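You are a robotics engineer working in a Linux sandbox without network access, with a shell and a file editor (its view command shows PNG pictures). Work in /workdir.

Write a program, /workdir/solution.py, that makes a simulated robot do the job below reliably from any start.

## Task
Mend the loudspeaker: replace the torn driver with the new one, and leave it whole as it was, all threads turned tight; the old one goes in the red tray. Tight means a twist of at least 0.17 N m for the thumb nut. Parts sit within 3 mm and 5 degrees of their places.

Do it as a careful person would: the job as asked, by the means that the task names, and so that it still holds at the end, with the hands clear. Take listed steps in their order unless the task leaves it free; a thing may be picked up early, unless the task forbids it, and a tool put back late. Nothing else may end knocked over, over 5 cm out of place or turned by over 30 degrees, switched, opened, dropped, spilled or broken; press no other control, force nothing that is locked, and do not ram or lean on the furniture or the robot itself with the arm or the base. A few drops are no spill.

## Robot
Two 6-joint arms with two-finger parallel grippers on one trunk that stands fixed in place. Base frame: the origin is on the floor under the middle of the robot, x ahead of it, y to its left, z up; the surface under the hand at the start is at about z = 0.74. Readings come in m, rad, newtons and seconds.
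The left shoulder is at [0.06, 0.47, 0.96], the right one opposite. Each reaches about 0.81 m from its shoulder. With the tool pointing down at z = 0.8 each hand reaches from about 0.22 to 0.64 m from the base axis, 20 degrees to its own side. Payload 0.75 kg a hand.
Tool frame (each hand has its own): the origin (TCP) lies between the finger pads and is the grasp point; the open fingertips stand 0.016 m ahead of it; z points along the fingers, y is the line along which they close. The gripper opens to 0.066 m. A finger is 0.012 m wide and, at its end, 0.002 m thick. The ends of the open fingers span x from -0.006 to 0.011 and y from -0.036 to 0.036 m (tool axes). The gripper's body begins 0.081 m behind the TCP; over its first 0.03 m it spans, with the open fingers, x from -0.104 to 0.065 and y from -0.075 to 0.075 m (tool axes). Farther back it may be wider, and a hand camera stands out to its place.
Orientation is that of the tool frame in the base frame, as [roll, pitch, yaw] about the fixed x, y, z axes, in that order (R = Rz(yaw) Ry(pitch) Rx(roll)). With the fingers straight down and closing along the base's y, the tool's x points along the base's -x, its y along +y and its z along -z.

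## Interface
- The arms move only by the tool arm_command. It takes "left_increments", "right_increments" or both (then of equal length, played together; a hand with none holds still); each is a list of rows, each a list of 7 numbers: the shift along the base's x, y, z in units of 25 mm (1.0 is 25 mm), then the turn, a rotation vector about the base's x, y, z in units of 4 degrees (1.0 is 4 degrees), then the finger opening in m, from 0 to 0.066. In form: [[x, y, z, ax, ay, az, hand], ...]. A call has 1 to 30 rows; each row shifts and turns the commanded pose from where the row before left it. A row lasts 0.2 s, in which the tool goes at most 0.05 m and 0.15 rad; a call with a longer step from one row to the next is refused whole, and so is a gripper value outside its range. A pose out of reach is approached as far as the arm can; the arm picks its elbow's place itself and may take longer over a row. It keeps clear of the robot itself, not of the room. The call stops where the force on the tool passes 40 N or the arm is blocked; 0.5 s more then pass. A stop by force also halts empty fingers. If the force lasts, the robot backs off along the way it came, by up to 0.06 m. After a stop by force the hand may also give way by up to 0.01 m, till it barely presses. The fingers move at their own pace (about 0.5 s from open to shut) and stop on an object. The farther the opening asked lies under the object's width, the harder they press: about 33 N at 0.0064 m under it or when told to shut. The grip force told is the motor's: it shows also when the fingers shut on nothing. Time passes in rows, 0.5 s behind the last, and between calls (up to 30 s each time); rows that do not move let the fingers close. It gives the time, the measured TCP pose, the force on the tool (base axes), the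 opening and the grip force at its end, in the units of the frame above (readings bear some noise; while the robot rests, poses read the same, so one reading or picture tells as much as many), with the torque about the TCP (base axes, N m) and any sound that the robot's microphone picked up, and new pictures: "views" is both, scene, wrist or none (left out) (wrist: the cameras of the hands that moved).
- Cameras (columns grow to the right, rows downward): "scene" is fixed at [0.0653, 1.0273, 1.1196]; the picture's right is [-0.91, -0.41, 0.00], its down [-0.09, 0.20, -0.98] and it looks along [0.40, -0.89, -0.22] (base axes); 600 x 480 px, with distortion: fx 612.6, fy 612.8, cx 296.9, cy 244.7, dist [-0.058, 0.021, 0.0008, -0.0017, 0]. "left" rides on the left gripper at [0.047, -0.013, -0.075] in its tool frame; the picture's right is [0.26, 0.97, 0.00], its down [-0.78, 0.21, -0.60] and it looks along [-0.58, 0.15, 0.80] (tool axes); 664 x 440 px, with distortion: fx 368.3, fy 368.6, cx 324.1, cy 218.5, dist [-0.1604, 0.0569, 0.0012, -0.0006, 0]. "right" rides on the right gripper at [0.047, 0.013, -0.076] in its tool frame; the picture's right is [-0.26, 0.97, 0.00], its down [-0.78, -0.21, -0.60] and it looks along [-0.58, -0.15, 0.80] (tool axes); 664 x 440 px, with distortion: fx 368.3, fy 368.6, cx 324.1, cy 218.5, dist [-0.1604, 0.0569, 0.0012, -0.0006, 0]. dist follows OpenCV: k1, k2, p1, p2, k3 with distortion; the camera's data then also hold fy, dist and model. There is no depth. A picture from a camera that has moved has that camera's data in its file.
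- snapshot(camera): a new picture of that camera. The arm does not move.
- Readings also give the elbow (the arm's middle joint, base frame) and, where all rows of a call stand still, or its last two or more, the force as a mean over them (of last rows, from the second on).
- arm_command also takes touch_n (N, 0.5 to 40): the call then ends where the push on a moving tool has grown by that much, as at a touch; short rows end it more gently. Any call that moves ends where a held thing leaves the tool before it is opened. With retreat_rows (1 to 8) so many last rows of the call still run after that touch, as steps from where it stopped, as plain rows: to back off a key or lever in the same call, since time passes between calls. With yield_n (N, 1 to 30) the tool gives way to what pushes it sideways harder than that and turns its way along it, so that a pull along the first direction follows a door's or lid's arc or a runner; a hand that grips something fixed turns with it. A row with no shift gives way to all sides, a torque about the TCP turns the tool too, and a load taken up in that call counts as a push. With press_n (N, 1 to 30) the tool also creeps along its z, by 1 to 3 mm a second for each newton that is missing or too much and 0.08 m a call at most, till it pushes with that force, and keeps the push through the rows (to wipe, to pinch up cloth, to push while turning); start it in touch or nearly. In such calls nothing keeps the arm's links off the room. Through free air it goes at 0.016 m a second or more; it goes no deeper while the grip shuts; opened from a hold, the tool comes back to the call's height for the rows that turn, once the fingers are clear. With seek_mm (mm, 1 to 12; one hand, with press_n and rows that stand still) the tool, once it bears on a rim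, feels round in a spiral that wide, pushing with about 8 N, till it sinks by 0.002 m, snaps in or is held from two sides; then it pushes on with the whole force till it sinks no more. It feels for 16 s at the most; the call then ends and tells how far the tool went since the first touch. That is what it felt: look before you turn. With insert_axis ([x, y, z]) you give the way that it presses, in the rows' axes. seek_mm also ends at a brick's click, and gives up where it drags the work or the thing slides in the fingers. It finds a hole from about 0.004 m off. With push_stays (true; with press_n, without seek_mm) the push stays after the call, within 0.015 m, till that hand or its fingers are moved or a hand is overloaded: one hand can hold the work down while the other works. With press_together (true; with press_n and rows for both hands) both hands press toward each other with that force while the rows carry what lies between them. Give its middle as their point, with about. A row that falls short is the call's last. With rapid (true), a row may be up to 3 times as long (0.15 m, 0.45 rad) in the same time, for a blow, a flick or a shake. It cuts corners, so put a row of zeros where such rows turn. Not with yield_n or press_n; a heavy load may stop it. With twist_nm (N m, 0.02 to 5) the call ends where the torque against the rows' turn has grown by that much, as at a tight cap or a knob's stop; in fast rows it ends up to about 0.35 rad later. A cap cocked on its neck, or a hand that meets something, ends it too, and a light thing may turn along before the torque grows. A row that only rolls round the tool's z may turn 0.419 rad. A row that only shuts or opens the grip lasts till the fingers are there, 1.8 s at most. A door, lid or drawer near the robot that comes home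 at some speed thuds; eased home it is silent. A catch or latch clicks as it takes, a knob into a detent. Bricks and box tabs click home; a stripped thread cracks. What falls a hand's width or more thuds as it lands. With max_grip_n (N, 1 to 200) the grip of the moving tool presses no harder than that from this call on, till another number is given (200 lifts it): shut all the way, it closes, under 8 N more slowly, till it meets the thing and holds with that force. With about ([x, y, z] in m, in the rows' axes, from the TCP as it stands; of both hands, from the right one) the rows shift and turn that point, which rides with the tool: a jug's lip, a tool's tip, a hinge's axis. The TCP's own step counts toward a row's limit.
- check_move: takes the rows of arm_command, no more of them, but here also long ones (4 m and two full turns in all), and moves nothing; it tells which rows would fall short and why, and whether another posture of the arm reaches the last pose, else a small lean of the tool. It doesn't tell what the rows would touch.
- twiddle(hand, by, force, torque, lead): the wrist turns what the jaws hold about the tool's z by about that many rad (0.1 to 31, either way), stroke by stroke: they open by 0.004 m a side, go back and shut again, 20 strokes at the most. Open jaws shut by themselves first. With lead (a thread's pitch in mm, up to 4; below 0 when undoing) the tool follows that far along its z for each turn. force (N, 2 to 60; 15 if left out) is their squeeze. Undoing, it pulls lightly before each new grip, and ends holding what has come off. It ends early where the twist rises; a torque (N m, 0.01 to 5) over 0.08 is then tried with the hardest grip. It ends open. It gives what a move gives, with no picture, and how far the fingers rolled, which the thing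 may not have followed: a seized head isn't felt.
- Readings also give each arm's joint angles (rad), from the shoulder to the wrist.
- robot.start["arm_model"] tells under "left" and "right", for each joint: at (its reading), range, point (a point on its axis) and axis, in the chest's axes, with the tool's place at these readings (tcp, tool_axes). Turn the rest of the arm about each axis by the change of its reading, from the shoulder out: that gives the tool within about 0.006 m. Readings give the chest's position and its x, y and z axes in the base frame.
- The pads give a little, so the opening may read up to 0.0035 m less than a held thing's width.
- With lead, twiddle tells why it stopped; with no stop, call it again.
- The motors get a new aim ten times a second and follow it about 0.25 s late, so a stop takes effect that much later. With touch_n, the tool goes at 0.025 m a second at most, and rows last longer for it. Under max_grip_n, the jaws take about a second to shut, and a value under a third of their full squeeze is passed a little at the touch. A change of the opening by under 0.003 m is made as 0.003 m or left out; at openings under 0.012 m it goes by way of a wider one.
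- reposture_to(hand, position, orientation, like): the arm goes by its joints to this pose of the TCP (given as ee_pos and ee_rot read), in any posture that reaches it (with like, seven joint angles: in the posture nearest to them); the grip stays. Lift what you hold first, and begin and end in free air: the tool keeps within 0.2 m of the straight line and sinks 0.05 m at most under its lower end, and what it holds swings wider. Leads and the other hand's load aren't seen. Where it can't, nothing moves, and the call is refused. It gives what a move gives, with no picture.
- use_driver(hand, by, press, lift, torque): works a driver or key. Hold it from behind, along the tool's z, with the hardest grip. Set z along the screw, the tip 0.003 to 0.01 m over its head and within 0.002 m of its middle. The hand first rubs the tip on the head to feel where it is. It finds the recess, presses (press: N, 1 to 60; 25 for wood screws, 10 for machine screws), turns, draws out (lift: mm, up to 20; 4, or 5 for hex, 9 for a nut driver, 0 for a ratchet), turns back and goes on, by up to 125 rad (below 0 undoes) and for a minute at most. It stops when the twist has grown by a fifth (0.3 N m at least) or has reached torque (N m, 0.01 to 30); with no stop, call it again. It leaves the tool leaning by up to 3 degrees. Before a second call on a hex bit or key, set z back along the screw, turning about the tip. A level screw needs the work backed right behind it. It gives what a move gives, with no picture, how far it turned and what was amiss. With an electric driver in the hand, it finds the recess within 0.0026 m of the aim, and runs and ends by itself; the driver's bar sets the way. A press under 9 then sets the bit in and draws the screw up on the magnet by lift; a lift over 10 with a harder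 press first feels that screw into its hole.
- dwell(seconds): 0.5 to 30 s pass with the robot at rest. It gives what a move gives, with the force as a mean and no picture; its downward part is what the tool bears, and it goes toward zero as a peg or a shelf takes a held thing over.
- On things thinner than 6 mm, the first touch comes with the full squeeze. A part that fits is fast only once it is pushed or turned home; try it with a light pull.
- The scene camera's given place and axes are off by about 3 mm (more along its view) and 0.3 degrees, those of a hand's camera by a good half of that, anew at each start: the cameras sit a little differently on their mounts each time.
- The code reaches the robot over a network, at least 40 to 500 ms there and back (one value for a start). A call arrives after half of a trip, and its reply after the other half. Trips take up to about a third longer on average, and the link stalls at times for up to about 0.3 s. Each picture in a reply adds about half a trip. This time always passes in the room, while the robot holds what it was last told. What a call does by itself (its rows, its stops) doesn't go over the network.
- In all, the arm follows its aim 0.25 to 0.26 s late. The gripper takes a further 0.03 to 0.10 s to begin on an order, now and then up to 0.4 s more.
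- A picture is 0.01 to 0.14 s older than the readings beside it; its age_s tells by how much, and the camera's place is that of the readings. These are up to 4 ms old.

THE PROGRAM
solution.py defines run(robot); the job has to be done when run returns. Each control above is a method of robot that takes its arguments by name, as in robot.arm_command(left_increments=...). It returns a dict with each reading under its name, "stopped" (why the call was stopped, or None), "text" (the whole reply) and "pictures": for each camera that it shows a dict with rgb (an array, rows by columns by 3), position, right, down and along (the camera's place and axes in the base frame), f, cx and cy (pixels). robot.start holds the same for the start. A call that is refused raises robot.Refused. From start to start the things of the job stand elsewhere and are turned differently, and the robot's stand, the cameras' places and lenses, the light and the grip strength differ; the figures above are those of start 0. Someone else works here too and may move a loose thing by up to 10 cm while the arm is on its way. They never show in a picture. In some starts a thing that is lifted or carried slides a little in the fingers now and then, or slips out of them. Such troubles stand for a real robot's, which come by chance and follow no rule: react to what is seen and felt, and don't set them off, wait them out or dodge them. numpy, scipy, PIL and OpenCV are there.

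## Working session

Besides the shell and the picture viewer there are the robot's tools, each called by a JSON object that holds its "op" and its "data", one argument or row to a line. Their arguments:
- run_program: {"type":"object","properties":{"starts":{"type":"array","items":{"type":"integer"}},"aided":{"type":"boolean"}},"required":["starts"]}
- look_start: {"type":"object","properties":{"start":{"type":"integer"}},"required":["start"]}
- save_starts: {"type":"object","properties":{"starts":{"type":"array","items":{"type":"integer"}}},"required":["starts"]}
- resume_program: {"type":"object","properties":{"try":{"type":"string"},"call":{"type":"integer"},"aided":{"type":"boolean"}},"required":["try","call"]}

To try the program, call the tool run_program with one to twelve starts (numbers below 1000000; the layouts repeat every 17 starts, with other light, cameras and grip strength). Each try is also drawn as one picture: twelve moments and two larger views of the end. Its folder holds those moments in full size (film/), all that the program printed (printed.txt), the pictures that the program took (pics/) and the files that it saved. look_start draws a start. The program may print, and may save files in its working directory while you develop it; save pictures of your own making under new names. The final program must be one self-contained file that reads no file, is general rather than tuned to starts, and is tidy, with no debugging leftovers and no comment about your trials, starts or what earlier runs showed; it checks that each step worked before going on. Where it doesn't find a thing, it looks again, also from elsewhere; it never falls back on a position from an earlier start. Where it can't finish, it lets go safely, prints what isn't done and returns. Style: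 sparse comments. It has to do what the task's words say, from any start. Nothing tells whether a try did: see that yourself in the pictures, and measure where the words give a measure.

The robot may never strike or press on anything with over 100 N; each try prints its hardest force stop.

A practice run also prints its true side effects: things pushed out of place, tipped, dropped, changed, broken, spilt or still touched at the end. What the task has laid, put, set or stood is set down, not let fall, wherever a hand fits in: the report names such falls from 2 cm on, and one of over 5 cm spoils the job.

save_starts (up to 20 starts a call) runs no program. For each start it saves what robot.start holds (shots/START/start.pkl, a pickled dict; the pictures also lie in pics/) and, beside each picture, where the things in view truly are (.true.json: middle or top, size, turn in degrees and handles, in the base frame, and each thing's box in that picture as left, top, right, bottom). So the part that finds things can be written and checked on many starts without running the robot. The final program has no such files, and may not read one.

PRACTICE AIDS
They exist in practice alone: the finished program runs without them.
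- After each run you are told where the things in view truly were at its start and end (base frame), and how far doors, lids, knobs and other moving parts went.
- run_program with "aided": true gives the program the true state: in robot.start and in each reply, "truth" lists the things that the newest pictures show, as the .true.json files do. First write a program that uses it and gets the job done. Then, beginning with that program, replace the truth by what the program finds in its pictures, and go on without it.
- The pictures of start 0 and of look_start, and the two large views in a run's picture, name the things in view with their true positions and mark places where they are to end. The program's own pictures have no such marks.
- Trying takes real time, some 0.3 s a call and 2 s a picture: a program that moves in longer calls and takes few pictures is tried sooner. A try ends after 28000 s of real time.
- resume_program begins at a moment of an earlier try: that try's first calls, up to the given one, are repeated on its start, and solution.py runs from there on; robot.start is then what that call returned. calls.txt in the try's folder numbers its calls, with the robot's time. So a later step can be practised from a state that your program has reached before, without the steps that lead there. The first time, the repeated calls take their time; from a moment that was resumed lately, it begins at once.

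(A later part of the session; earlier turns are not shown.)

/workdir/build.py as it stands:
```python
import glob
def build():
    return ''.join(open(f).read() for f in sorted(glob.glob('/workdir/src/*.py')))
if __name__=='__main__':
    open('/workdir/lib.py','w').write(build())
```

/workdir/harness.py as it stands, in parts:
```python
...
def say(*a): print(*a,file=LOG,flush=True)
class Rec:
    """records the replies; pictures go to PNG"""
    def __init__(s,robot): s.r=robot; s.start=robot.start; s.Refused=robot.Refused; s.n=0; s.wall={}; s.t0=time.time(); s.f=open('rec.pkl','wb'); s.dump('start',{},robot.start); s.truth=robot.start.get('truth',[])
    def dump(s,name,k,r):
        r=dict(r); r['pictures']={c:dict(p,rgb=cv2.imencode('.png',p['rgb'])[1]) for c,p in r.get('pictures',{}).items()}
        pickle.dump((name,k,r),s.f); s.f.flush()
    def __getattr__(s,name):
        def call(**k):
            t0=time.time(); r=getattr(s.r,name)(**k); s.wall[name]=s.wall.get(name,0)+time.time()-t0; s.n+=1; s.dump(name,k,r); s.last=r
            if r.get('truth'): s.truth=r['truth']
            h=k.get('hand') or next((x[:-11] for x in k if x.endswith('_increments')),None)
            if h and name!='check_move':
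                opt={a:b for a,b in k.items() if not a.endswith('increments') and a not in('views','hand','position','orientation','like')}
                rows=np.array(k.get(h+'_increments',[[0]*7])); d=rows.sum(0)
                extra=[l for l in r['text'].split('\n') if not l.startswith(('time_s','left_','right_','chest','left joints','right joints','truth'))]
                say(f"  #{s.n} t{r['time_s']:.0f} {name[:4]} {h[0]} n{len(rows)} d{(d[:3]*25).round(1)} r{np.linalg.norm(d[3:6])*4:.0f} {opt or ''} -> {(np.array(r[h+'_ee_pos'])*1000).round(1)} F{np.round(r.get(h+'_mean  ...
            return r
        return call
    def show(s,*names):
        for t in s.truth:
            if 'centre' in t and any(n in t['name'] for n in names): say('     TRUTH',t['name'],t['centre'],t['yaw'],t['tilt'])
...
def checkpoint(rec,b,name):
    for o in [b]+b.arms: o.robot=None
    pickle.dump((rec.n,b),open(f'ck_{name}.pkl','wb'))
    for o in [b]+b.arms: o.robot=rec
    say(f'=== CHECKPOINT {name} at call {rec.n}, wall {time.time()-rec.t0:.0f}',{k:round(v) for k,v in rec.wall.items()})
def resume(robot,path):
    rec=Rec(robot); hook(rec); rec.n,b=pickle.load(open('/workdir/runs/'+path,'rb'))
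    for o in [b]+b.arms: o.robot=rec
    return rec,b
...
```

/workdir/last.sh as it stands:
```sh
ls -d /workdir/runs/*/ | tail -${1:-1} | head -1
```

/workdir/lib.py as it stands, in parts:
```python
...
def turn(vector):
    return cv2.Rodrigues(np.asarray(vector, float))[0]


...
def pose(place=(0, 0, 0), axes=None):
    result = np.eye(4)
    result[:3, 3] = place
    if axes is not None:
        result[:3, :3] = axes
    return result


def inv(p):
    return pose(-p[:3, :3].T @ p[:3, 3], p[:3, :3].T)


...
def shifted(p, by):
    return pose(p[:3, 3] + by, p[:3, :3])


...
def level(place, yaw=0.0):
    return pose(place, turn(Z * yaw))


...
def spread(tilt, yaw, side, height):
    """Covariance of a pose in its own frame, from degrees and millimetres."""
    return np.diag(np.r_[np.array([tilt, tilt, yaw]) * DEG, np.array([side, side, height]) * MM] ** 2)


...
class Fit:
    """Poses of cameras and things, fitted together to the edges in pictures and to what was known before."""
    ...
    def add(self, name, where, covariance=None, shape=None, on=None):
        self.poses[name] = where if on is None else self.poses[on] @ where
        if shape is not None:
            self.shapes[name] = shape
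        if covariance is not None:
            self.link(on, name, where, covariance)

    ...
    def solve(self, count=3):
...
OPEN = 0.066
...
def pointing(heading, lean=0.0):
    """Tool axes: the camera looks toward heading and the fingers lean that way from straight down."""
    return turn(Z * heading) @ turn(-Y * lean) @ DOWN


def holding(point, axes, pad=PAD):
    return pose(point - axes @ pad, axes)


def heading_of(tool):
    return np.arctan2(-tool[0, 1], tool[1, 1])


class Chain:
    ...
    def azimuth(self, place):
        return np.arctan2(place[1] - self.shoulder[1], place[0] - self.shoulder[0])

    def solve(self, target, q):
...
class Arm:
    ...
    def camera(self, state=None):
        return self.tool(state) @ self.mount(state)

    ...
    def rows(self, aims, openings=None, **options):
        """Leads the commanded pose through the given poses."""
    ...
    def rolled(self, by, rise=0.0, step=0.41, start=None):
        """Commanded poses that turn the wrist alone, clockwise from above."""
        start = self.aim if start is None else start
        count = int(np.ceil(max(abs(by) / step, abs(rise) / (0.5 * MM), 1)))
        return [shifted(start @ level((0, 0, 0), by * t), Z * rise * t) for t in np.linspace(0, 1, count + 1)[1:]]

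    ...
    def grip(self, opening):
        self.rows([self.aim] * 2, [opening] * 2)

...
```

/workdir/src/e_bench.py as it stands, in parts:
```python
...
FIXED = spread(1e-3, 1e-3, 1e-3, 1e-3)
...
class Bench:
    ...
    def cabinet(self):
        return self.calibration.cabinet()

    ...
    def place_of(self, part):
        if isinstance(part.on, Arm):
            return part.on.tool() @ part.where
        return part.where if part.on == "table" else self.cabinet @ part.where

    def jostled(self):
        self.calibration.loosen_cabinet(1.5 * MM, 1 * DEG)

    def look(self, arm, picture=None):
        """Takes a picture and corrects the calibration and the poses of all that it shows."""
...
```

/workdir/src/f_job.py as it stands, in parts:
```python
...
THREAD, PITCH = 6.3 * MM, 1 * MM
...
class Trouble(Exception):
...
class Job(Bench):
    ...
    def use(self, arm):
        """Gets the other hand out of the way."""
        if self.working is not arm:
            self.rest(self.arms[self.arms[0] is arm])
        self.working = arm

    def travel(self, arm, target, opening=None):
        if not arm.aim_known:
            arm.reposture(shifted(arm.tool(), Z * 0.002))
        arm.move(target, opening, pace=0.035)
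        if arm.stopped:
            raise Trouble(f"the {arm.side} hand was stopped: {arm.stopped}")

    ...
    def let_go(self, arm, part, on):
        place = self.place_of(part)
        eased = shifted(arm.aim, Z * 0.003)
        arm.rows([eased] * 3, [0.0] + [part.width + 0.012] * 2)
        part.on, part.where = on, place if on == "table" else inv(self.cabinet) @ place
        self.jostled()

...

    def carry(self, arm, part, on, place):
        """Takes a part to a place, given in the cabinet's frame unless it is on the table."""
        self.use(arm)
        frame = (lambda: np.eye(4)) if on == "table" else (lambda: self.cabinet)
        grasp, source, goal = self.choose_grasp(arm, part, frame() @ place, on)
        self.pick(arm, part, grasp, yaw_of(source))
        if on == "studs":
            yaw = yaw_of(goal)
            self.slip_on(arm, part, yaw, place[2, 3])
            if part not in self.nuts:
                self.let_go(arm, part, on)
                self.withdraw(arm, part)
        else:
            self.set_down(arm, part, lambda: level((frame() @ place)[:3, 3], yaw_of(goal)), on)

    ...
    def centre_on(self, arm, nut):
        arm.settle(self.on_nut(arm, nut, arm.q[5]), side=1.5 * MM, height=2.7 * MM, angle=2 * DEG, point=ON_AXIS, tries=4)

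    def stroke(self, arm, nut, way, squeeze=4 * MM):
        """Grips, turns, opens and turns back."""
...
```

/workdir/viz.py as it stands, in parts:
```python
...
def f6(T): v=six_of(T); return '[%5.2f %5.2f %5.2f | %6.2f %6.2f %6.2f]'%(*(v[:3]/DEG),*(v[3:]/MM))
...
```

View /workdir/v/a.png

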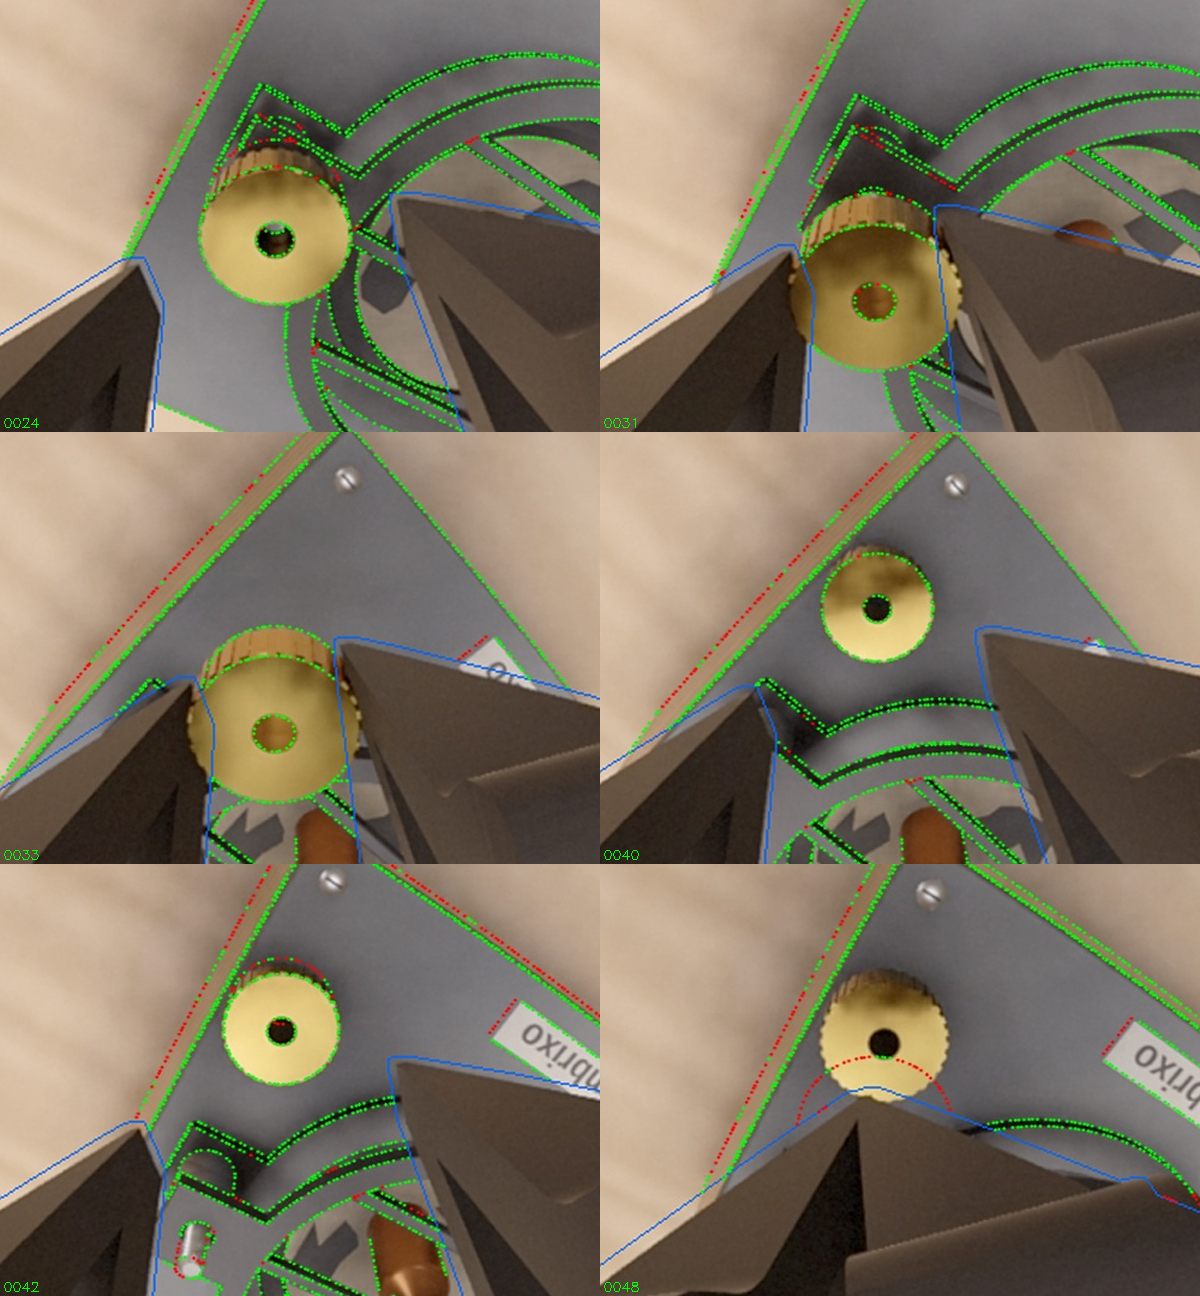

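```bash
cd /workdir && python3 - <<'EOF'
s=open('src/e_bench.py').read()
s=s.replace('''        return part.where if part.on == "table" else self.cabinet @ part.where''','''        return part.where if part.on in ("table", "lost") else self.cabinet @ part.where''')
s+='''
    def seek(self, arm, picture, part, where, doubt):
        """Looks for one part about a pose. Gives how much of it shows, the share of its edges found, and its pose."""
        fit = Fit()
        fit.add("camera", arm.camera(), FIXED)
        fit.add("cabinet", self.cabinet, FIXED, self.cabinet_shape)
        for other in self.parts:
            if other is not part and other.on != "lost":
                fit.add(other.name, self.place_of(other), FIXED, other.shape)
        fit.add(part.name, where, doubt, part.shape)
        fit.view(picture, "camera", [part.name])
        fit.solve()
        return fit.support[part.name][1], fit.share(part.name), fit.poses[part.name]
'''
open('src/e_bench.py','w').write(s)
s=open('src/f_job.py').read()
s=s.replace('''    def carry(self, arm, part, on, place):
        """Takes a part to a place, given in the cabinet's frame unless it is on the table."""
        self.use(arm)
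''','''    def find_again(self, arm, part, origin):
        last = self.place_of(part)
        part.on, part.where = "lost", last
        view = holding(np.r_[last[:2, 3], self.cabinet[2, 3] + 0.09], pointing(arm.chain.azimuth(last[:3, 3]), 0.3))
        arm.grip(OPEN)
        self.travel(arm, shifted(view, -0.03 * turn(Z * heading_of(view)) @ X), OPEN)
        picture = arm.picture()
        self.look(arm, picture)
        guesses = [("baffle", level([*last[:2, 3], self.cabinet[2, 3] + part.foot]), spread(0.3, 1, 12, 0.3)),
                   (*origin, spread(0.3, 3, 2, 0.3))]
        found = [(*self.seek(arm, picture, part, where, doubt), on) for on, where, doubt in guesses]
        sought, share, where, on = max(found, key=lambda f: f[1])
        print("found", [(f[0], f[1], f[2][:3, 3], f[3]) for f in found])
        if share < 0.45:
            raise Trouble(f"the {part.name} is lost")
        part.on, part.where = on, where if on == "table" else inv(self.cabinet) @ where

    def carry(self, arm, part, on, place):
        for _ in range(4):
            origin = part.on, self.place_of(part)
            try:
                return self.try_carry(arm, part, on, place)
            except Trouble as trouble:
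                print(trouble)
                if part.on is arm and arm.width > 0.005:
                    raise
                self.find_again(arm, part, origin)
        raise Trouble(f"the {part.name} could not be moved")

    def try_carry(self, arm, part, on, place):
        """Takes a part to a place, given in the cabinet's frame unless it is on the table."""
        self.use(arm)
''')
open('src/f_job.py','w').write(s)
h=open('harness.py').read()
h=h.replace("class Rec:","lib.print=say\nclass Rec:")
open('harness.py','w').write(h)
EOF
python3 build.py; cat > solution.py <<'EOF'
import sys; sys.path.insert(0,'/workdir')
from harness import *
def run(robot):
    rec,b=resume(robot,'013_start0/ck_parked.pkl'); L,R=b.arms; nut=b.nuts[1]
    b.carry(R,nut,'studs',shifted(nut.seat,Z*THREAD)); b.look(R); rec.show('nut','cab'); checkpoint(rec,b,'on')
    R.rows(R.rolled(2.85-R.q[5])); b.jostled(); b.look(R); rec.show('nut','cab')
    b.let_go(R,nut,'studs')
    for k in range(9):
        b.stroke(R,nut,1); b.look(R); rec.show('nut','cab'); say(k,'nut',f6(nut.where))
        if nut.where[2,3]<.032: break
    b.centre_on(R,nut); checkpoint(rec,b,'near'); R.grip(.012); hard=0
    for k in range(60):
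        R.rows(R.rolled(.03 if hard else .2)); lag=R.chain.solve(R.aim,R.q)[5]-R.q[5]; say('     q5 %.3f lag %.3f T %.2f'%(R.q[5],lag,R.torque[2]))
        if abs(R.torque[2])>.12: hard=1
        if abs(R.torque[2])>1.0 or R.q[5]>2.8: break
    b.jostled(); b.look(R); rec.show('nut','cab')
    R.grip(.04); say(rec.wall,time.time()-rec.t0)
EOF
```

```text
(no output)
```

{"op": "resume_program", "data": {
  "try": "013_start0",
  "call": 40,
  "aided": true
}}

```text
start 0: the program ran to its end; ended at 227 s after 97 calls; force stops 0; side effects: none; picture: runs/014_start0/film.png
truly, at the start (base frame, m): new driver middle [0.364, -0.266, 0.774], turned -99.0 degrees; spacer sleeve middle [0.41, 0.067, 0.865], turned -90.0 degrees; spacer sleeve middle [0.41, -0.067, 0.865], turned -90.0 degrees; speaker guard middle [0.41, 0.0, 0.885], turned -90.0 degrees; thumb nut middle [0.41, 0.067, 0.888], turned -90.0 degrees; thumb nut middle [0.41, -0.067, 0.888], turned -90.0 degrees; torn driver middle [0.41, 0.0, 0.836], turned -90.0 degrees; red tray top [0.393, 0.32, 0.745], turned -109.0 degrees; loudspeaker cabinet middle [0.41, 0.0, 0.816], turned -90.0 degrees; red tray middle [0.393, 0.32, 0.754], turned -109.0 degrees; loudspeaker leaflet middle [0.637, 0.403, 0.873], turned -90.0 degrees
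truly, at the end (base frame, m): new driver middle [0.364, -0.266, 0.774], turned -99.0 degrees; spacer sleeve middle [0.41, 0.067, 0.865], turned -90.0 degrees; spacer sleeve middle [0.41, -0.067, 0.865], turned -90.0 degrees; speaker guard middle [0.41, 0.0, 0.885], turned -90.0 degrees; thumb nut middle [0.41, 0.067, 0.888], turned -90.0 degrees; thumb nut middle [0.414, -0.023, 0.854], turned -78.0 degrees; torn driver middle [0.41, 0.0, 0.836], turned -90.0 degrees; red tray top [0.393, 0.32, 0.745], turned -109.0 degrees; loudspeaker cabinet middle [0.41, 0.0, 0.816], turned -90.0 degrees; red tray middle [0.393, 0.32, 0.754], turned -109.0 degrees; fittings tray middle [0.375, -0.1, 0.578], turned -90.0 degrees; loudspeaker leaflet middle [0.637, 0.403, 0.873], turned -90.0 degrees; valve tray middle [0.375, 0.195, 0.579], turned -90.0 degrees
```

```bash
cd /workdir && cat > lg.sh <<'EOF'
# usage: lg.sh [n-th last]   compact log
cat $(sh /workdir/last.sh $1)log.txt | sed 's/ T\[.*\] w/ w/; s/ dq \[.*//; s/arm_ //' | cut -c1-210
EOF
sh lg.sh | grep -v "0\.06[0-9], 0.888\] -90" | head -190
```

```text
--- grasp right nut right lean 0 rel -0 headings 46 45 gaps 2.9 8.8 0.6s
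  #41 t91 r n4 d[-1.3 -2.  -9.4] r15  -> [365.  -73.6 927.5] F[ 3.3  3.8 -0.2] w40.7 g0
      miss [ 1.3  0.6 -0.1] [-0.1  0.2  0. ]
  look #42 r 1.6s cab 0.58/383 jump [-0.02  0.01 -0.18 |   0.03  -0.01   0.26] rn:0.68/119 rs:0.58/20 gg:0.75/676 td:0.79/250
    sink from [  0.3   1.3 -56.7]
  #43 t93 r n7 d[ -0.2   0.4 -62.3] r2  -> [364.7 -72.6 879.2] F[0.5 0.6 0.8] w36.8 g0
      miss [ 0.8 -0.5  0.2] [ 0.2  0.1 -0.2]
  #44 t94 r n1 d[ 0.5  0.2 -4. ] r0  -> [364.9 -72.5 875.3] F[0.  0.1 1.1] w36.8 g0
  #45 t95 r n1 d[ 0.4  0.1 -3.4] r0  -> [365.2 -72.  871.7] F[-0.1  0.1  1.1] w36.8 g0
    sink True [ 0.4 -0.3 -1.3]
  #46 t96 r n2 d[0. 0. 0.] r0  -> [365.3 -72.1 871.2] F[-1.4 -1.8  2. ] w23.4 g33
  #47 t98 r n9 d[ 1.3  1.4 74.4] r2  -> [364.4 -72.  912.7] F[-0.1  0.8 -2.2] w0.0 g26 stopped in row 7 (right hand): the held thing left the tool; the commanded pose is now the measured one
      miss [ 0.5 -1.1 14.8] [-0.2 -0.5 -0. ]
  look #48 r 1.8s cab 0.62/457 jump [ 0.11 -0.03 -0.12 |  -0.05   0.17   0.65] rn:0.12/87 td:0.73/85 
      held right nut [-0.26  0.10  0.22 |   2.46   0.04  19.83] in cab [ 0.00  0.81 45.33 | -47.22 -71.12  40.93]
the right nut has left the fingers
  #49 t100 r n2 d[0. 0. 0.] r0  -> [364.7 -72.4 912.9] F[-0.3 -0.4 -0.1] w65.9 g0
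  #50 t101 repo r n1 d[0 0 0] r0  -> [365.  -71.8 917.6] F[-0.5 -1.4 -0.8] w65.9 g0
  #51 t102 r n4 d[-22.8 -28.9  36.4] r19  -> [344.  -98.2 953.9] F[2.2 2.5 0.5] w65.9 g0
      miss [-0.4 -0.5 -1.2] [-0.1  0.2  0.3]
  look #52 r 0.4s cab 0.59/320 jump [ 0.09  0.03  0.23 |   0.39   1.59  -0.72] ln:0.65/60 ls:0.56/15 rs:0.68/21 gg:0.78/772 td:0.74/358
found [(np.float64(99.0), np.float64(0.6861105632997777), array([ 0.363, -0.076,  0.85 ]), 'baffle'), (np.float64(86.0), np.float64(0.702755852743592), array([ 0.363, -0.076,  0.85 ]), 'baffle')]
--- grasp right nut right lean 0 rel -0 headings 46 45 gaps 2.9 8.8 0.6s
  #53 t104 r n4 d[ 22.9  24.5 -34.7] r20  -> [363.8 -73.9 927. ] F[-3.5 -2.5 -1.2] w41.0 g0
      miss [-1.1 -1.7  0.4] [ 0.1  0.1 -0.3]
  look #54 r 1.8s cab 0.59/354 jump [-0.01 -0.16  0.09 |  -0.12  -0.15   0.68] rn:0.67/120 rs:0.58/20 gg:0.75/691 td:0.79/248
  #55 t106 r n2 d[ 1.2 -1.  -0. ] r0  -> [365.4 -75.2 926.8] F[-2.  -2.3 -0.9] w41.0 g0
      miss [0.1 0.5 0.2] [-0.  -0.2  0.3]
    sink from [ -0.7  -0.2 -55.9]
  #56 t108 r n6 d[ -2.3  -0.9 -52. ] r1  -> [364.2 -77.  878.1] F[-0.8 -0.4  0.2] w37.0 g0
      miss [1.9 0.5 1.4] [ 0.  -0.2 -0.2]
  #57 t108 r n1 d[ 0.4  1.1 -4. ] r0  -> [363.9 -77.3 873.6] F[-0.8 -1.3  0.3] w37.0 g0
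  #58 t109 r n1 d[ 0.7  1.3 -2. ] r0  -> [363.9 -76.6 870.2] F[-1.9 -2.   0. ] w37.0 g0
    sink True [1.1 1.5 0.3]
  #59 t110 r n2 d[ 1.1  1.3 11.1] r2  -> [365.4 -74.6 869.2] F[ 2.9  3.1 -0.1] w37.0 g0
      miss [-0.8 -0.1  1. ] [-0.   0.1 -0. ]
  #60 t112 r n2 d[0. 0. 0.] r0  -> [365.2 -74.4 869.6] F[ 2.2  2.8 -0.5] w23.2 g33
  #61 t114 r n8 d[-0.4 -1.  62.5] r0  -> [365.3 -74.9 928.6] F[ 0.4  1.  -2.4] w23.2 g33
      miss [-0.6  0.2 -1.1] [-0.  -0.2  0. ]
  look #62 r 1.4s cab 0.62/368 jump [ 0.09  0.14 -0.36 |   0.41  -0.57   0.47] rn:0.61/108 gg:0.78/324 td:0.80/98 
      held right nut [ 0.19 -3.20  0.13 |   0.52  -0.73  20.70] in cab [ 0.87 -3.02 45.58 | -44.45 -72.92  55.92]
  #63 t116 r n3 d[ 45.    5.2 -12.3] r5  -> [411.  -69.6 931. ] F[-3.4 -4.1 -1.3] w23.2 g33
      miss [ 0.4  1.  -1.7] [0.  0.2 0.2]
  look #64 r 1.3s cab 0.74/289 jump [ 0.01 -0.01  0.21 |  -0.18   0.56  -0.27] rn:0.64/110 rs:0.37/9 gg:0.68/553 td:0.70/316 
      held right nut [ 0.97 -3.41  0.18 |   0.13  -0.90  21.52] in cab [-0.60 -0.65 44.74 |   0.88 -68.37  58.11]
  #65 t117 r n2 d[-0.7  0.6  0.1] r1  -> [409.7 -67.9 931. ] F[-2.9 -3.3 -1.3] w23.2 g33
      miss [-0.4 -0.8  0.1] [ 0.3 -0.2  0.1]
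  look #66 r 1.4s cab 0.72/301 jump [ 0.03 -0.03 -0.02 |   0.18   0.10   0.03] rn:0.65/109 rs:0.47/8 gg:0.68/567 td:0.70/319 
      held right nut [ 1.49 -3.34  0.19 |   0.10  -0.97  21.57] in cab [-0.74 -0.33 44.66 |  -0.68 -66.67  57.97]
  #67 t118 r n2 d[ 0.8 -0.7  0.2] r1  -> [410.1 -68.  931. ] F[-1.5 -3.2 -0.8] w23.2 g33
      miss [-0.2 -0.7  0.1] [-0.2  0.1 -0.2]
    sink from [  0.5  -0.5 -14.9]
  #68 t119 r n2 d[ 0.4 -2.1 -9.6] r1  -> [411.6 -69.  923.8] F[-0.2 -1.5  0.9] w23.2 g33
      miss [-0.2  1.1  1.3] [-0.1 -0.3  0. ]
  #69 t120 r n1 d[-0.6  0.4 -4. ] r0  -> [411.1 -69.4 920.1] F[0.6 0.3 0.4] w23.2 g33
  #70 t121 r n1 d[-0.2  0.6 -2. ] r0  -> [410.6 -69.8 917. ] F[-1.2 -1.1  0.6] w23.2 g33
    sink True [ 0.1  1.5 -0.8]
    sink from [ 0.1  1.5 -4.8]
  #71 t121 r n1 d[-0.9  1.5 -3.5] r0  -> [411.1 -68.8 912.5] F[0.6 1.4 9.5] w23.2 g33
  #72 t122 r n1 d[-0.2  0.2 -2. ] r0  -> [411.2 -68.6 912.4] F[ 0.6 -0.2  8.8] w23.2 g33
  #73 t123 r n1 d[-0.2  0.1 -2. ] r0  -> [411.4 -68.4 912.4] F[ 0.4 -0.4 11.1] w23.2 g33
  #74 t124 r n1 d[-0.3 -0.  -2. ] r0  -> [411.5 -68.3 912.4] F[ 1.2  0.3 12. ] w23.2 g33
    sink False [-1.  -0.3 -0.2]
  look #75 r 1.4s cab 0.73/286 jump [ 0.01 -0.02  0.12 |  -0.07   0.35  -0.15] rn:0.65/108 rs:0.43/12 gg:0.66/570 td:0.70/339 
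      held right nut [ 1.90 -3.28  0.21 |   0.08  -1.03  21.58] in cab [-0.19 -0.61 44.85 |   1.04 -67.09  39.36]
    sink from [-1.   0.1 -2.1]
  #76 t125 r n1 d[-0.5 -0.  -1.9] r1  -> [411.6 -68.3 912.2] F[-2.9 -4.1  8.5] w23.2 g33
  #77 t126 r n1 d[-0.4  0.  -2. ] r0  -> [411.6 -68.2 912.2] F[ 0.8 -0.4 12.4] w23.2 g33
  #78 t127 r n1 d[-0.4 -0.  -2. ] r0  -> [411.7 -68.2 912.1] F[ 0.9  0.8 15.4] w23.2 g33
    sink False [-1.1 -0.1 -1.7]
  look #79 r 1.2s cab 0.73/283 jump [-0.05  0.03  0.00 |  -0.10  -0.14  -0.34] rn:0.65/108 rs:0.42/12 gg:0.66/581 td:0.69/343 
      held right nut [ 1.99 -3.22  0.22 |   0.09  -1.05  21.58] in cab [ 0.12 -0.49 44.60 |   1.23 -66.78  39.26]
     TRUTH thumb nut [0.409, -0.069, 0.9] -90.0 3
     TRUTH loudspeaker cabinet [0.41, 0.0, 0.816] -90.0 0
=== CHECKPOINT on at call 79, wall 51 {'arm_command': 36, 'snapshot': 11, 'reposture_to': 1}
  #80 t129 r n7 d[0. 0. 0.] r160  -> [413.5 -67.6 912.1] F[ 2.1 -0.3 10.1] w23.2 g33
  look #81 r 1.6s cab 0.83/188 jump [-0.10  0.01  0.23 |  -0.51   0.65  -0.06] rn:0.60/109 rs:0.56/12 gg:0.70/849 td:0.72/350 
      held right nut [ 1.75 -3.63  0.23 |  -0.06  -1.08  21.85] in cab [-8.02  1.16 -114.42 |   1.61 -65.58  38.62]
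     TRUTH thumb nut [0.415, -0.063, 0.9] 110.0 3
     TRUTH loudspeaker cabinet [0.41, 0.0, 0.816] -90.0 0
  #82 t131 r n3 d[0. 0. 3.] r0  -> [410.6 -67.4 905.4] F[-0.1  0.1  0.7] w37.2 g0
  #83 t134 r n14 d[0. 0. 0.] r326  -> [407.6 -67.7 902.5] F[-0.9  0.1  0.8] w37.2 g0
  #84 t135 r n2 d[ 2.8  1.3 18.9] r6  -> [410.2 -66.9 908.8] F[ 4.7  5.1 -0.4] w37.2 g0
      miss [ 0.5 -1.3  2.3] [-0.2 -0.4 -0.1]
  #85 t142 r n30 d[0. 0. 0.] r0  -> [410.2 -66.6 912. ] F[ 0.1 -0.4 -1.3] w36.3 g0
  look #86 r 2.1s cab 0.80/142 jump [-0.00  0.10 -0.32 |   0.60  -0.01  -0.29] rn:0.08/164 rs:0.45/16 gg:0.65/904 td:0.72/454
     TRUTH thumb nut [0.414, -0.023, 0.854] -77.0 35
     TRUTH loudspeaker cabinet [0.41, 0.0, 0.816] -90.0 0
0 nut [-8.02  1.16 -114.42 |   1.61 -65.58  37.30]
  #87 t143 r n2 d[ 1.4 -1.9 -8.2] r1  -> [411.  -66.  912.1] F[1.1 1.5 0.7] w36.3 g0
      miss [-1.  -1.5 -2.7] [ 0.1  0.3 -0.4]
  #88 t144 r n2 d[ 1.  -1.1 -5.5] r2  -> [413.  -67.7 908.8] F[-1.6 -2.2  0. ] w36.3 g0
      miss [-0.   1.1  0.7] [-0.2 -0.1  0. ]
  #89 t151 r n30 d[0. 0. 0.] r0  -> [412.1 -70.  904.1] F[-2.1 -3.   0. ] w36.3 g0
  look #90 r 1.9s cab 0.78/129 jump [ 0.11  0.05  0.06 |  -0.14  -0.07  -0.02] rn:0.12/169 rs:0.39/18 gg:0.65/880 td:0.69/427
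     TRUTH thumb nut [0.414, -0.023, 0.854] -77.0 35
     TRUTH loudspeaker cabinet [0.41, 0.0, 0.816] -90.0 0
1 nut [-8.02  1.16 -114.42 |   1.61 -65.58  36.43]
  #91 t153 r n2 d[-1.6  4.1  1.6] r0  -> [411.4 -67.4 909.3] F[-2.8 -4.3 -1.1] w36.3 g0
      miss [ 0.  -0.3 -0.8] [ 0.1  0.2 -0.2]
  #92 t160 r n30 d[0. 0. 0.] r0  -> [411.3 -65.3 909. ] F[0.7 1.2 0.8] w36.3 g0
  look #93 r 1.9s cab 0.79/137 jump [-0.02  0.02 -0.09 |  -0.18  -0.01   0.07] rn:0.09/162 rs:0.35/16 gg:0.64/958 td:0.71/451
     TRUTH thumb nut [0.414, -0.023, 0.854] -77.0 35
     TRUTH loudspeaker cabinet [0.41, 0.0, 0.816] -90.0 0
2 nut [-8.02  1.16 -114.42 |   1.61 -65.58  35.56]
  #94 t161 r n2 d[ 0.7 -1.8 11.3] r1  -> [411.1 -67.  907.4] F[ 4.1  4.8 -0.8] w36.3 g0
      miss [-0.2 -0.7  1.6] [-0.  -0.1 -0.8]
  #95 t168 r n30 d[0. 0. 0.] r0  -> [411.3 -67.8 909.2] F[ 3.9  4.  -0.3] w36.3 g0
  look #96 r 1.9s cab 0.79/139 jump [ 0.04 -0.02 -0.01 |   0.07   0.01  -0.24] rn:0.11/161 rs:0.47/17 gg:0.65/920 td:0.75/441
     TRUTH thumb nut [0.414, -0.023, 0.854] -77.0 35
     TRUTH loudspeaker cabinet [0.41, 0.0, 0.816] -90.0 0
3 nut [-8.02  1.16 -114.42 |   1.61 -65.58  34.69]
  #97 t176 r n30 d[0. 0. 0.] r0  -> [411.4 -67.7 910.9] F[ 3.6  3.6 -0.4] w36.3 g0
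  look #98 r 1.5s cab 0.79/141 jump [ 0.02 -0.02  0.07 |  -0.07  -0.15   0.05] rn:0.08/160 rs:0.48/16 gg:0.64/920 td:0.76/446
     TRUTH thumb nut [0.414, -0.023, 0.854] -77.0 35
     TRUTH loudspeaker cabinet [0.41, 0.0, 0.816] -90.0 0
4 nut [-8.02  1.16 -114.42 |   1.61 -65.58  33.82]
  #99 t177 r n2 d[ -0.6  -0.7 -16.4] r1  -> [410.6 -68.4 904. ] F[0.1 1.6 0. ] w36.3 g0
      miss [ 1.1 -0.2  1.9] [-0.   0.  -0.1]
  #100 t184 r n30 d[0. 0. 0.] r0  -> [411.1 -67.7 904. ] F[-0.1 -1.   0.6] w36.3 g0
  look #101 r 1.4s cab 0.79/137 jump [ 0.06  0.02 -0.06 |   0.13   0.25   0.06] rn:0.09/165 rs:0.46/17 gg:0.65/901 td:0.74/446
     TRUTH thumb nut [0.414, -0.023, 0.854] -77.0 35
     TRUTH loudspeaker cabinet [0.41, 0.0, 0.816] -90.0 0
5 nut [-8.02  1.16 -114.42 |   1.61 -65.58  32.95]
  #102 t192 r n30 d[0. 0. 0.] r0  -> [411.8 -68.1 902.7] F[0.8 1.  0.7] w36.3 g0
  look #103 r 1.8s cab 0.79/139 jump [-0.00  0.04  0.24 |  -0.22   0.17  -0.06] rn:0.12/165 rs:0.45/19 gg:0.65/890 td:0.73/440
     TRUTH thumb nut [0.414, -0.023, 0.854] -77.0 35
     TRUTH loudspeaker cabinet [0.41, 0.0, 0.816] -90.0 0
6 nut [-8.02  1.16 -114.42 |   1.61 -65.58  32.08]
  #104 t200 r n30 d[0. 0. 0.] r0  -> [410.7 -68.8 901.3] F[-1.3 -1.7  0.5] w36.3 g0
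  look #105 r 1.4s cab 0.79/137 jump [-0.01  0.00 -0.18 |   0.15  -0.10  -0.11] rn:0.11/146 rs:0.49/18 gg:0.64/864 td:0.73/418
     TRUTH thumb nut [0.414, -0.023, 0.854] -77.0 35
     TRUTH loudspeaker cabinet [0.41, 0.0, 0.816] -90.0 0
7 nut [-8.02  1.16 -114.42 |   1.61 -65.58  31.21]
  #106 t201 r n2 d[1.8 2.1 1.5] r0  -> [412.3 -66.9 905.8] F[-2.9 -4.1 -1.2] w36.3 g0
      miss [-1.  -0.1 -2.6] [-0.1  0.5 -0. ]
=== CHECKPOINT near at call 106, wall 130 {'arm_command': 99, 'snapshot': 24, 'reposture_to': 1}
  #107 t202 r n2 d[0. 0. 0.] r0  -> [412.4 -66.4 906.1] F[-3.  -3.4 -0.4] w12.3 g0
  #108 t203 r n1 d[0. 0. 0.] r11  -> [412.8 -66.1 906. ] F[0.5 0.9 0.3] w12.3 g0
     q5 -2.594 lag 0.006 T 0.01
  #109 t204 r n1 d[0. 0. 0.] r11  -> [412.6 -65.9 905.9] F[-1.4 -2.1 -0.5] w12.3 g0
     q5 -2.392 lag 0.004 T 0.01
  #110 t205 r n1 d[0. 0. 0.] r11  -> [412.8 -66.8 905.7] F[-0.1  0.6  0.4] w12.3 g0
     q5 -2.189 lag 0.001 T -0.03
  #111 t206 r n1 d[0. 0. 0.] r11  -> [412.9 -66.6 905.7] F[-1.3 -1.   0.9] w12.3 g0
     q5 -1.990 lag 0.002 T 0.04
  #112 t206 r n1 d[0. 0. 0.] r11  -> [413.2 -66.8 905.6] F[-2.2 -1.3  0.2] w12.5 g0
     q5 -1.792 lag 0.004 T 0.02
  #113 t207 r n1 d[0. 0. 0.] r11  -> [413.8 -67.6 905.6] F[-1.7 -3.   1.1] w12.5 g1
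     q5 -1.591 lag 0.003 T 0.02
  #114 t208 r n1 d[0. 0. 0.] r11  -> [414.1 -68.4 905. ] F[-0.1 -2.   2.1] w12.9 g2
     q5 -1.392 lag 0.004 T 0.02
  #115 t209 r n1 d[0. 0. 0.] r11  -> [413.6 -68.3 904.8] F[-3.  -2.4  0.6] w12.7 g2
     q5 -1.193 lag 0.005 T 0.02
  #116 t210 r n1 d[0. 0. 0.] r11  -> [413.3 -68.  905.1] F[-3.3 -3.2  0.1] w12.5 g0
     q5 -0.994 lag 0.006 T -0.01
  #117 t211 r n1 d[0. 0. 0.] r11  -> [413.2 -67.7 905.1] F[-2.2 -2.4  0.7] w12.3 g0
     q5 -0.791 lag 0.003 T 0.02
  #118 t211 r n1 d[0. 0. 0.] r11  -> [413.2 -67.6 905.1] F[-2.8 -2.7  0.4] w12.3 g0
     q5 -0.590 lag 0.002 T 0.01
  #119 t212 r n1 d[0. 0. 0.] r11  -> [413.  -67.5 905.2] F[-2.2 -1.9 -0.2] w12.3 g0
     q5 -0.392 lag 0.004 T 0.00
  #120 t213 r n1 d[0. 0. 0.] r11  -> [413.  -67.4 905.2] F[-1.7 -1.5  0.5] w12.3 g0
     q5 -0.189 lag 0.001 T 0.00
  #121 t214 r n1 d[0. 0. 0.] r11  -> [413.  -67.3 905.2] F[-1.8 -1.7 -1.6] w12.3 g0
     q5 0.008 lag 0.004 T 0.02
  #122 t214 r n1 d[0. 0. 0.] r11  -> [413.2 -67.  905.5] F[-2.4 -2.2  0.2] w12.3 g0
     q5 0.214 lag -0.002 T 0.01
  #123 t215 r n1 d[0. 0. 0.] r11  -> [413.5 -66.8 905.4] F[ 0.9 -0.3  0.5] w12.3 g0
     q5 0.409 lag 0.003 T -0.01
  #124 t216 r n1 d[0. 0. 0.] r11  -> [413.7 -66.5 904.7] F[1.7 1.3 1.3] w12.3 g0
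     q5 0.612 lag 0.000 T 0.02
  #125 t217 r n1 d[0. 0. 0.] r11  -> [412.8 -66.9 905. ] F[-2.9 -2.6  0. ] w12.3 g0
     q5 0.806 lag 0.006 T -0.02
  #126 t218 r n1 d[0. 0. 0.] r11  -> [412.8 -66.9 905. ] F[-1.5 -0.2  0.6] w12.3 g0
     q5 1.008 lag 0.004 T 0.01
  #127 t218 r n1 d[0. 0. 0.] r11  -> [413.  -66.7 905. ] F[-0.7 -0.4  1.4] w12.3 g0
     q5 1.209 lag 0.003 T 0.03
  #128 t219 r n1 d[0. 0. 0.] r11  -> [413.8 -67.2 904.7] F[0.7 0.5 0.8] w12.5 g1
     q5 1.409 lag 0.003 T 0.01
  #129 t220 r n1 d[0. 0. 0.] r11  -> [414.2 -67.9 904.6] F[-3.  -3.1  0.2] w12.7 g1
     q5 1.608 lag 0.003 T 0.02
  #130 t221 r n1 d[0. 0. 0.] r11  -> [414.3 -68.6 904.1] F[-0.3 -0.6  0.8] w12.7 g2
     q5 1.807 lag 0.005 T 0.04
  #131 t222 r n1 d[0. 0. 0.] r11  -> [413.5 -68.3 904.2] F[-5.2 -5.7 -0.6] w12.6 g1
     q5 2.005 lag 0.007 T 0.00
  #132 t223 r n1 d[0. 0. 0.] r11  -> [413.1 -67.3 904.3] F[-4.  -3.4 -0.8] w12.5 g0
     q5 2.208 lag 0.004 T 0.01
  #133 t223 r n1 d[0. 0. 0.] r11  -> [413.  -67.1 904.4] F[-0.6 -1.2  1.1] w12.3 g0
     q5 2.411 lag 0.001 T 0.02
```

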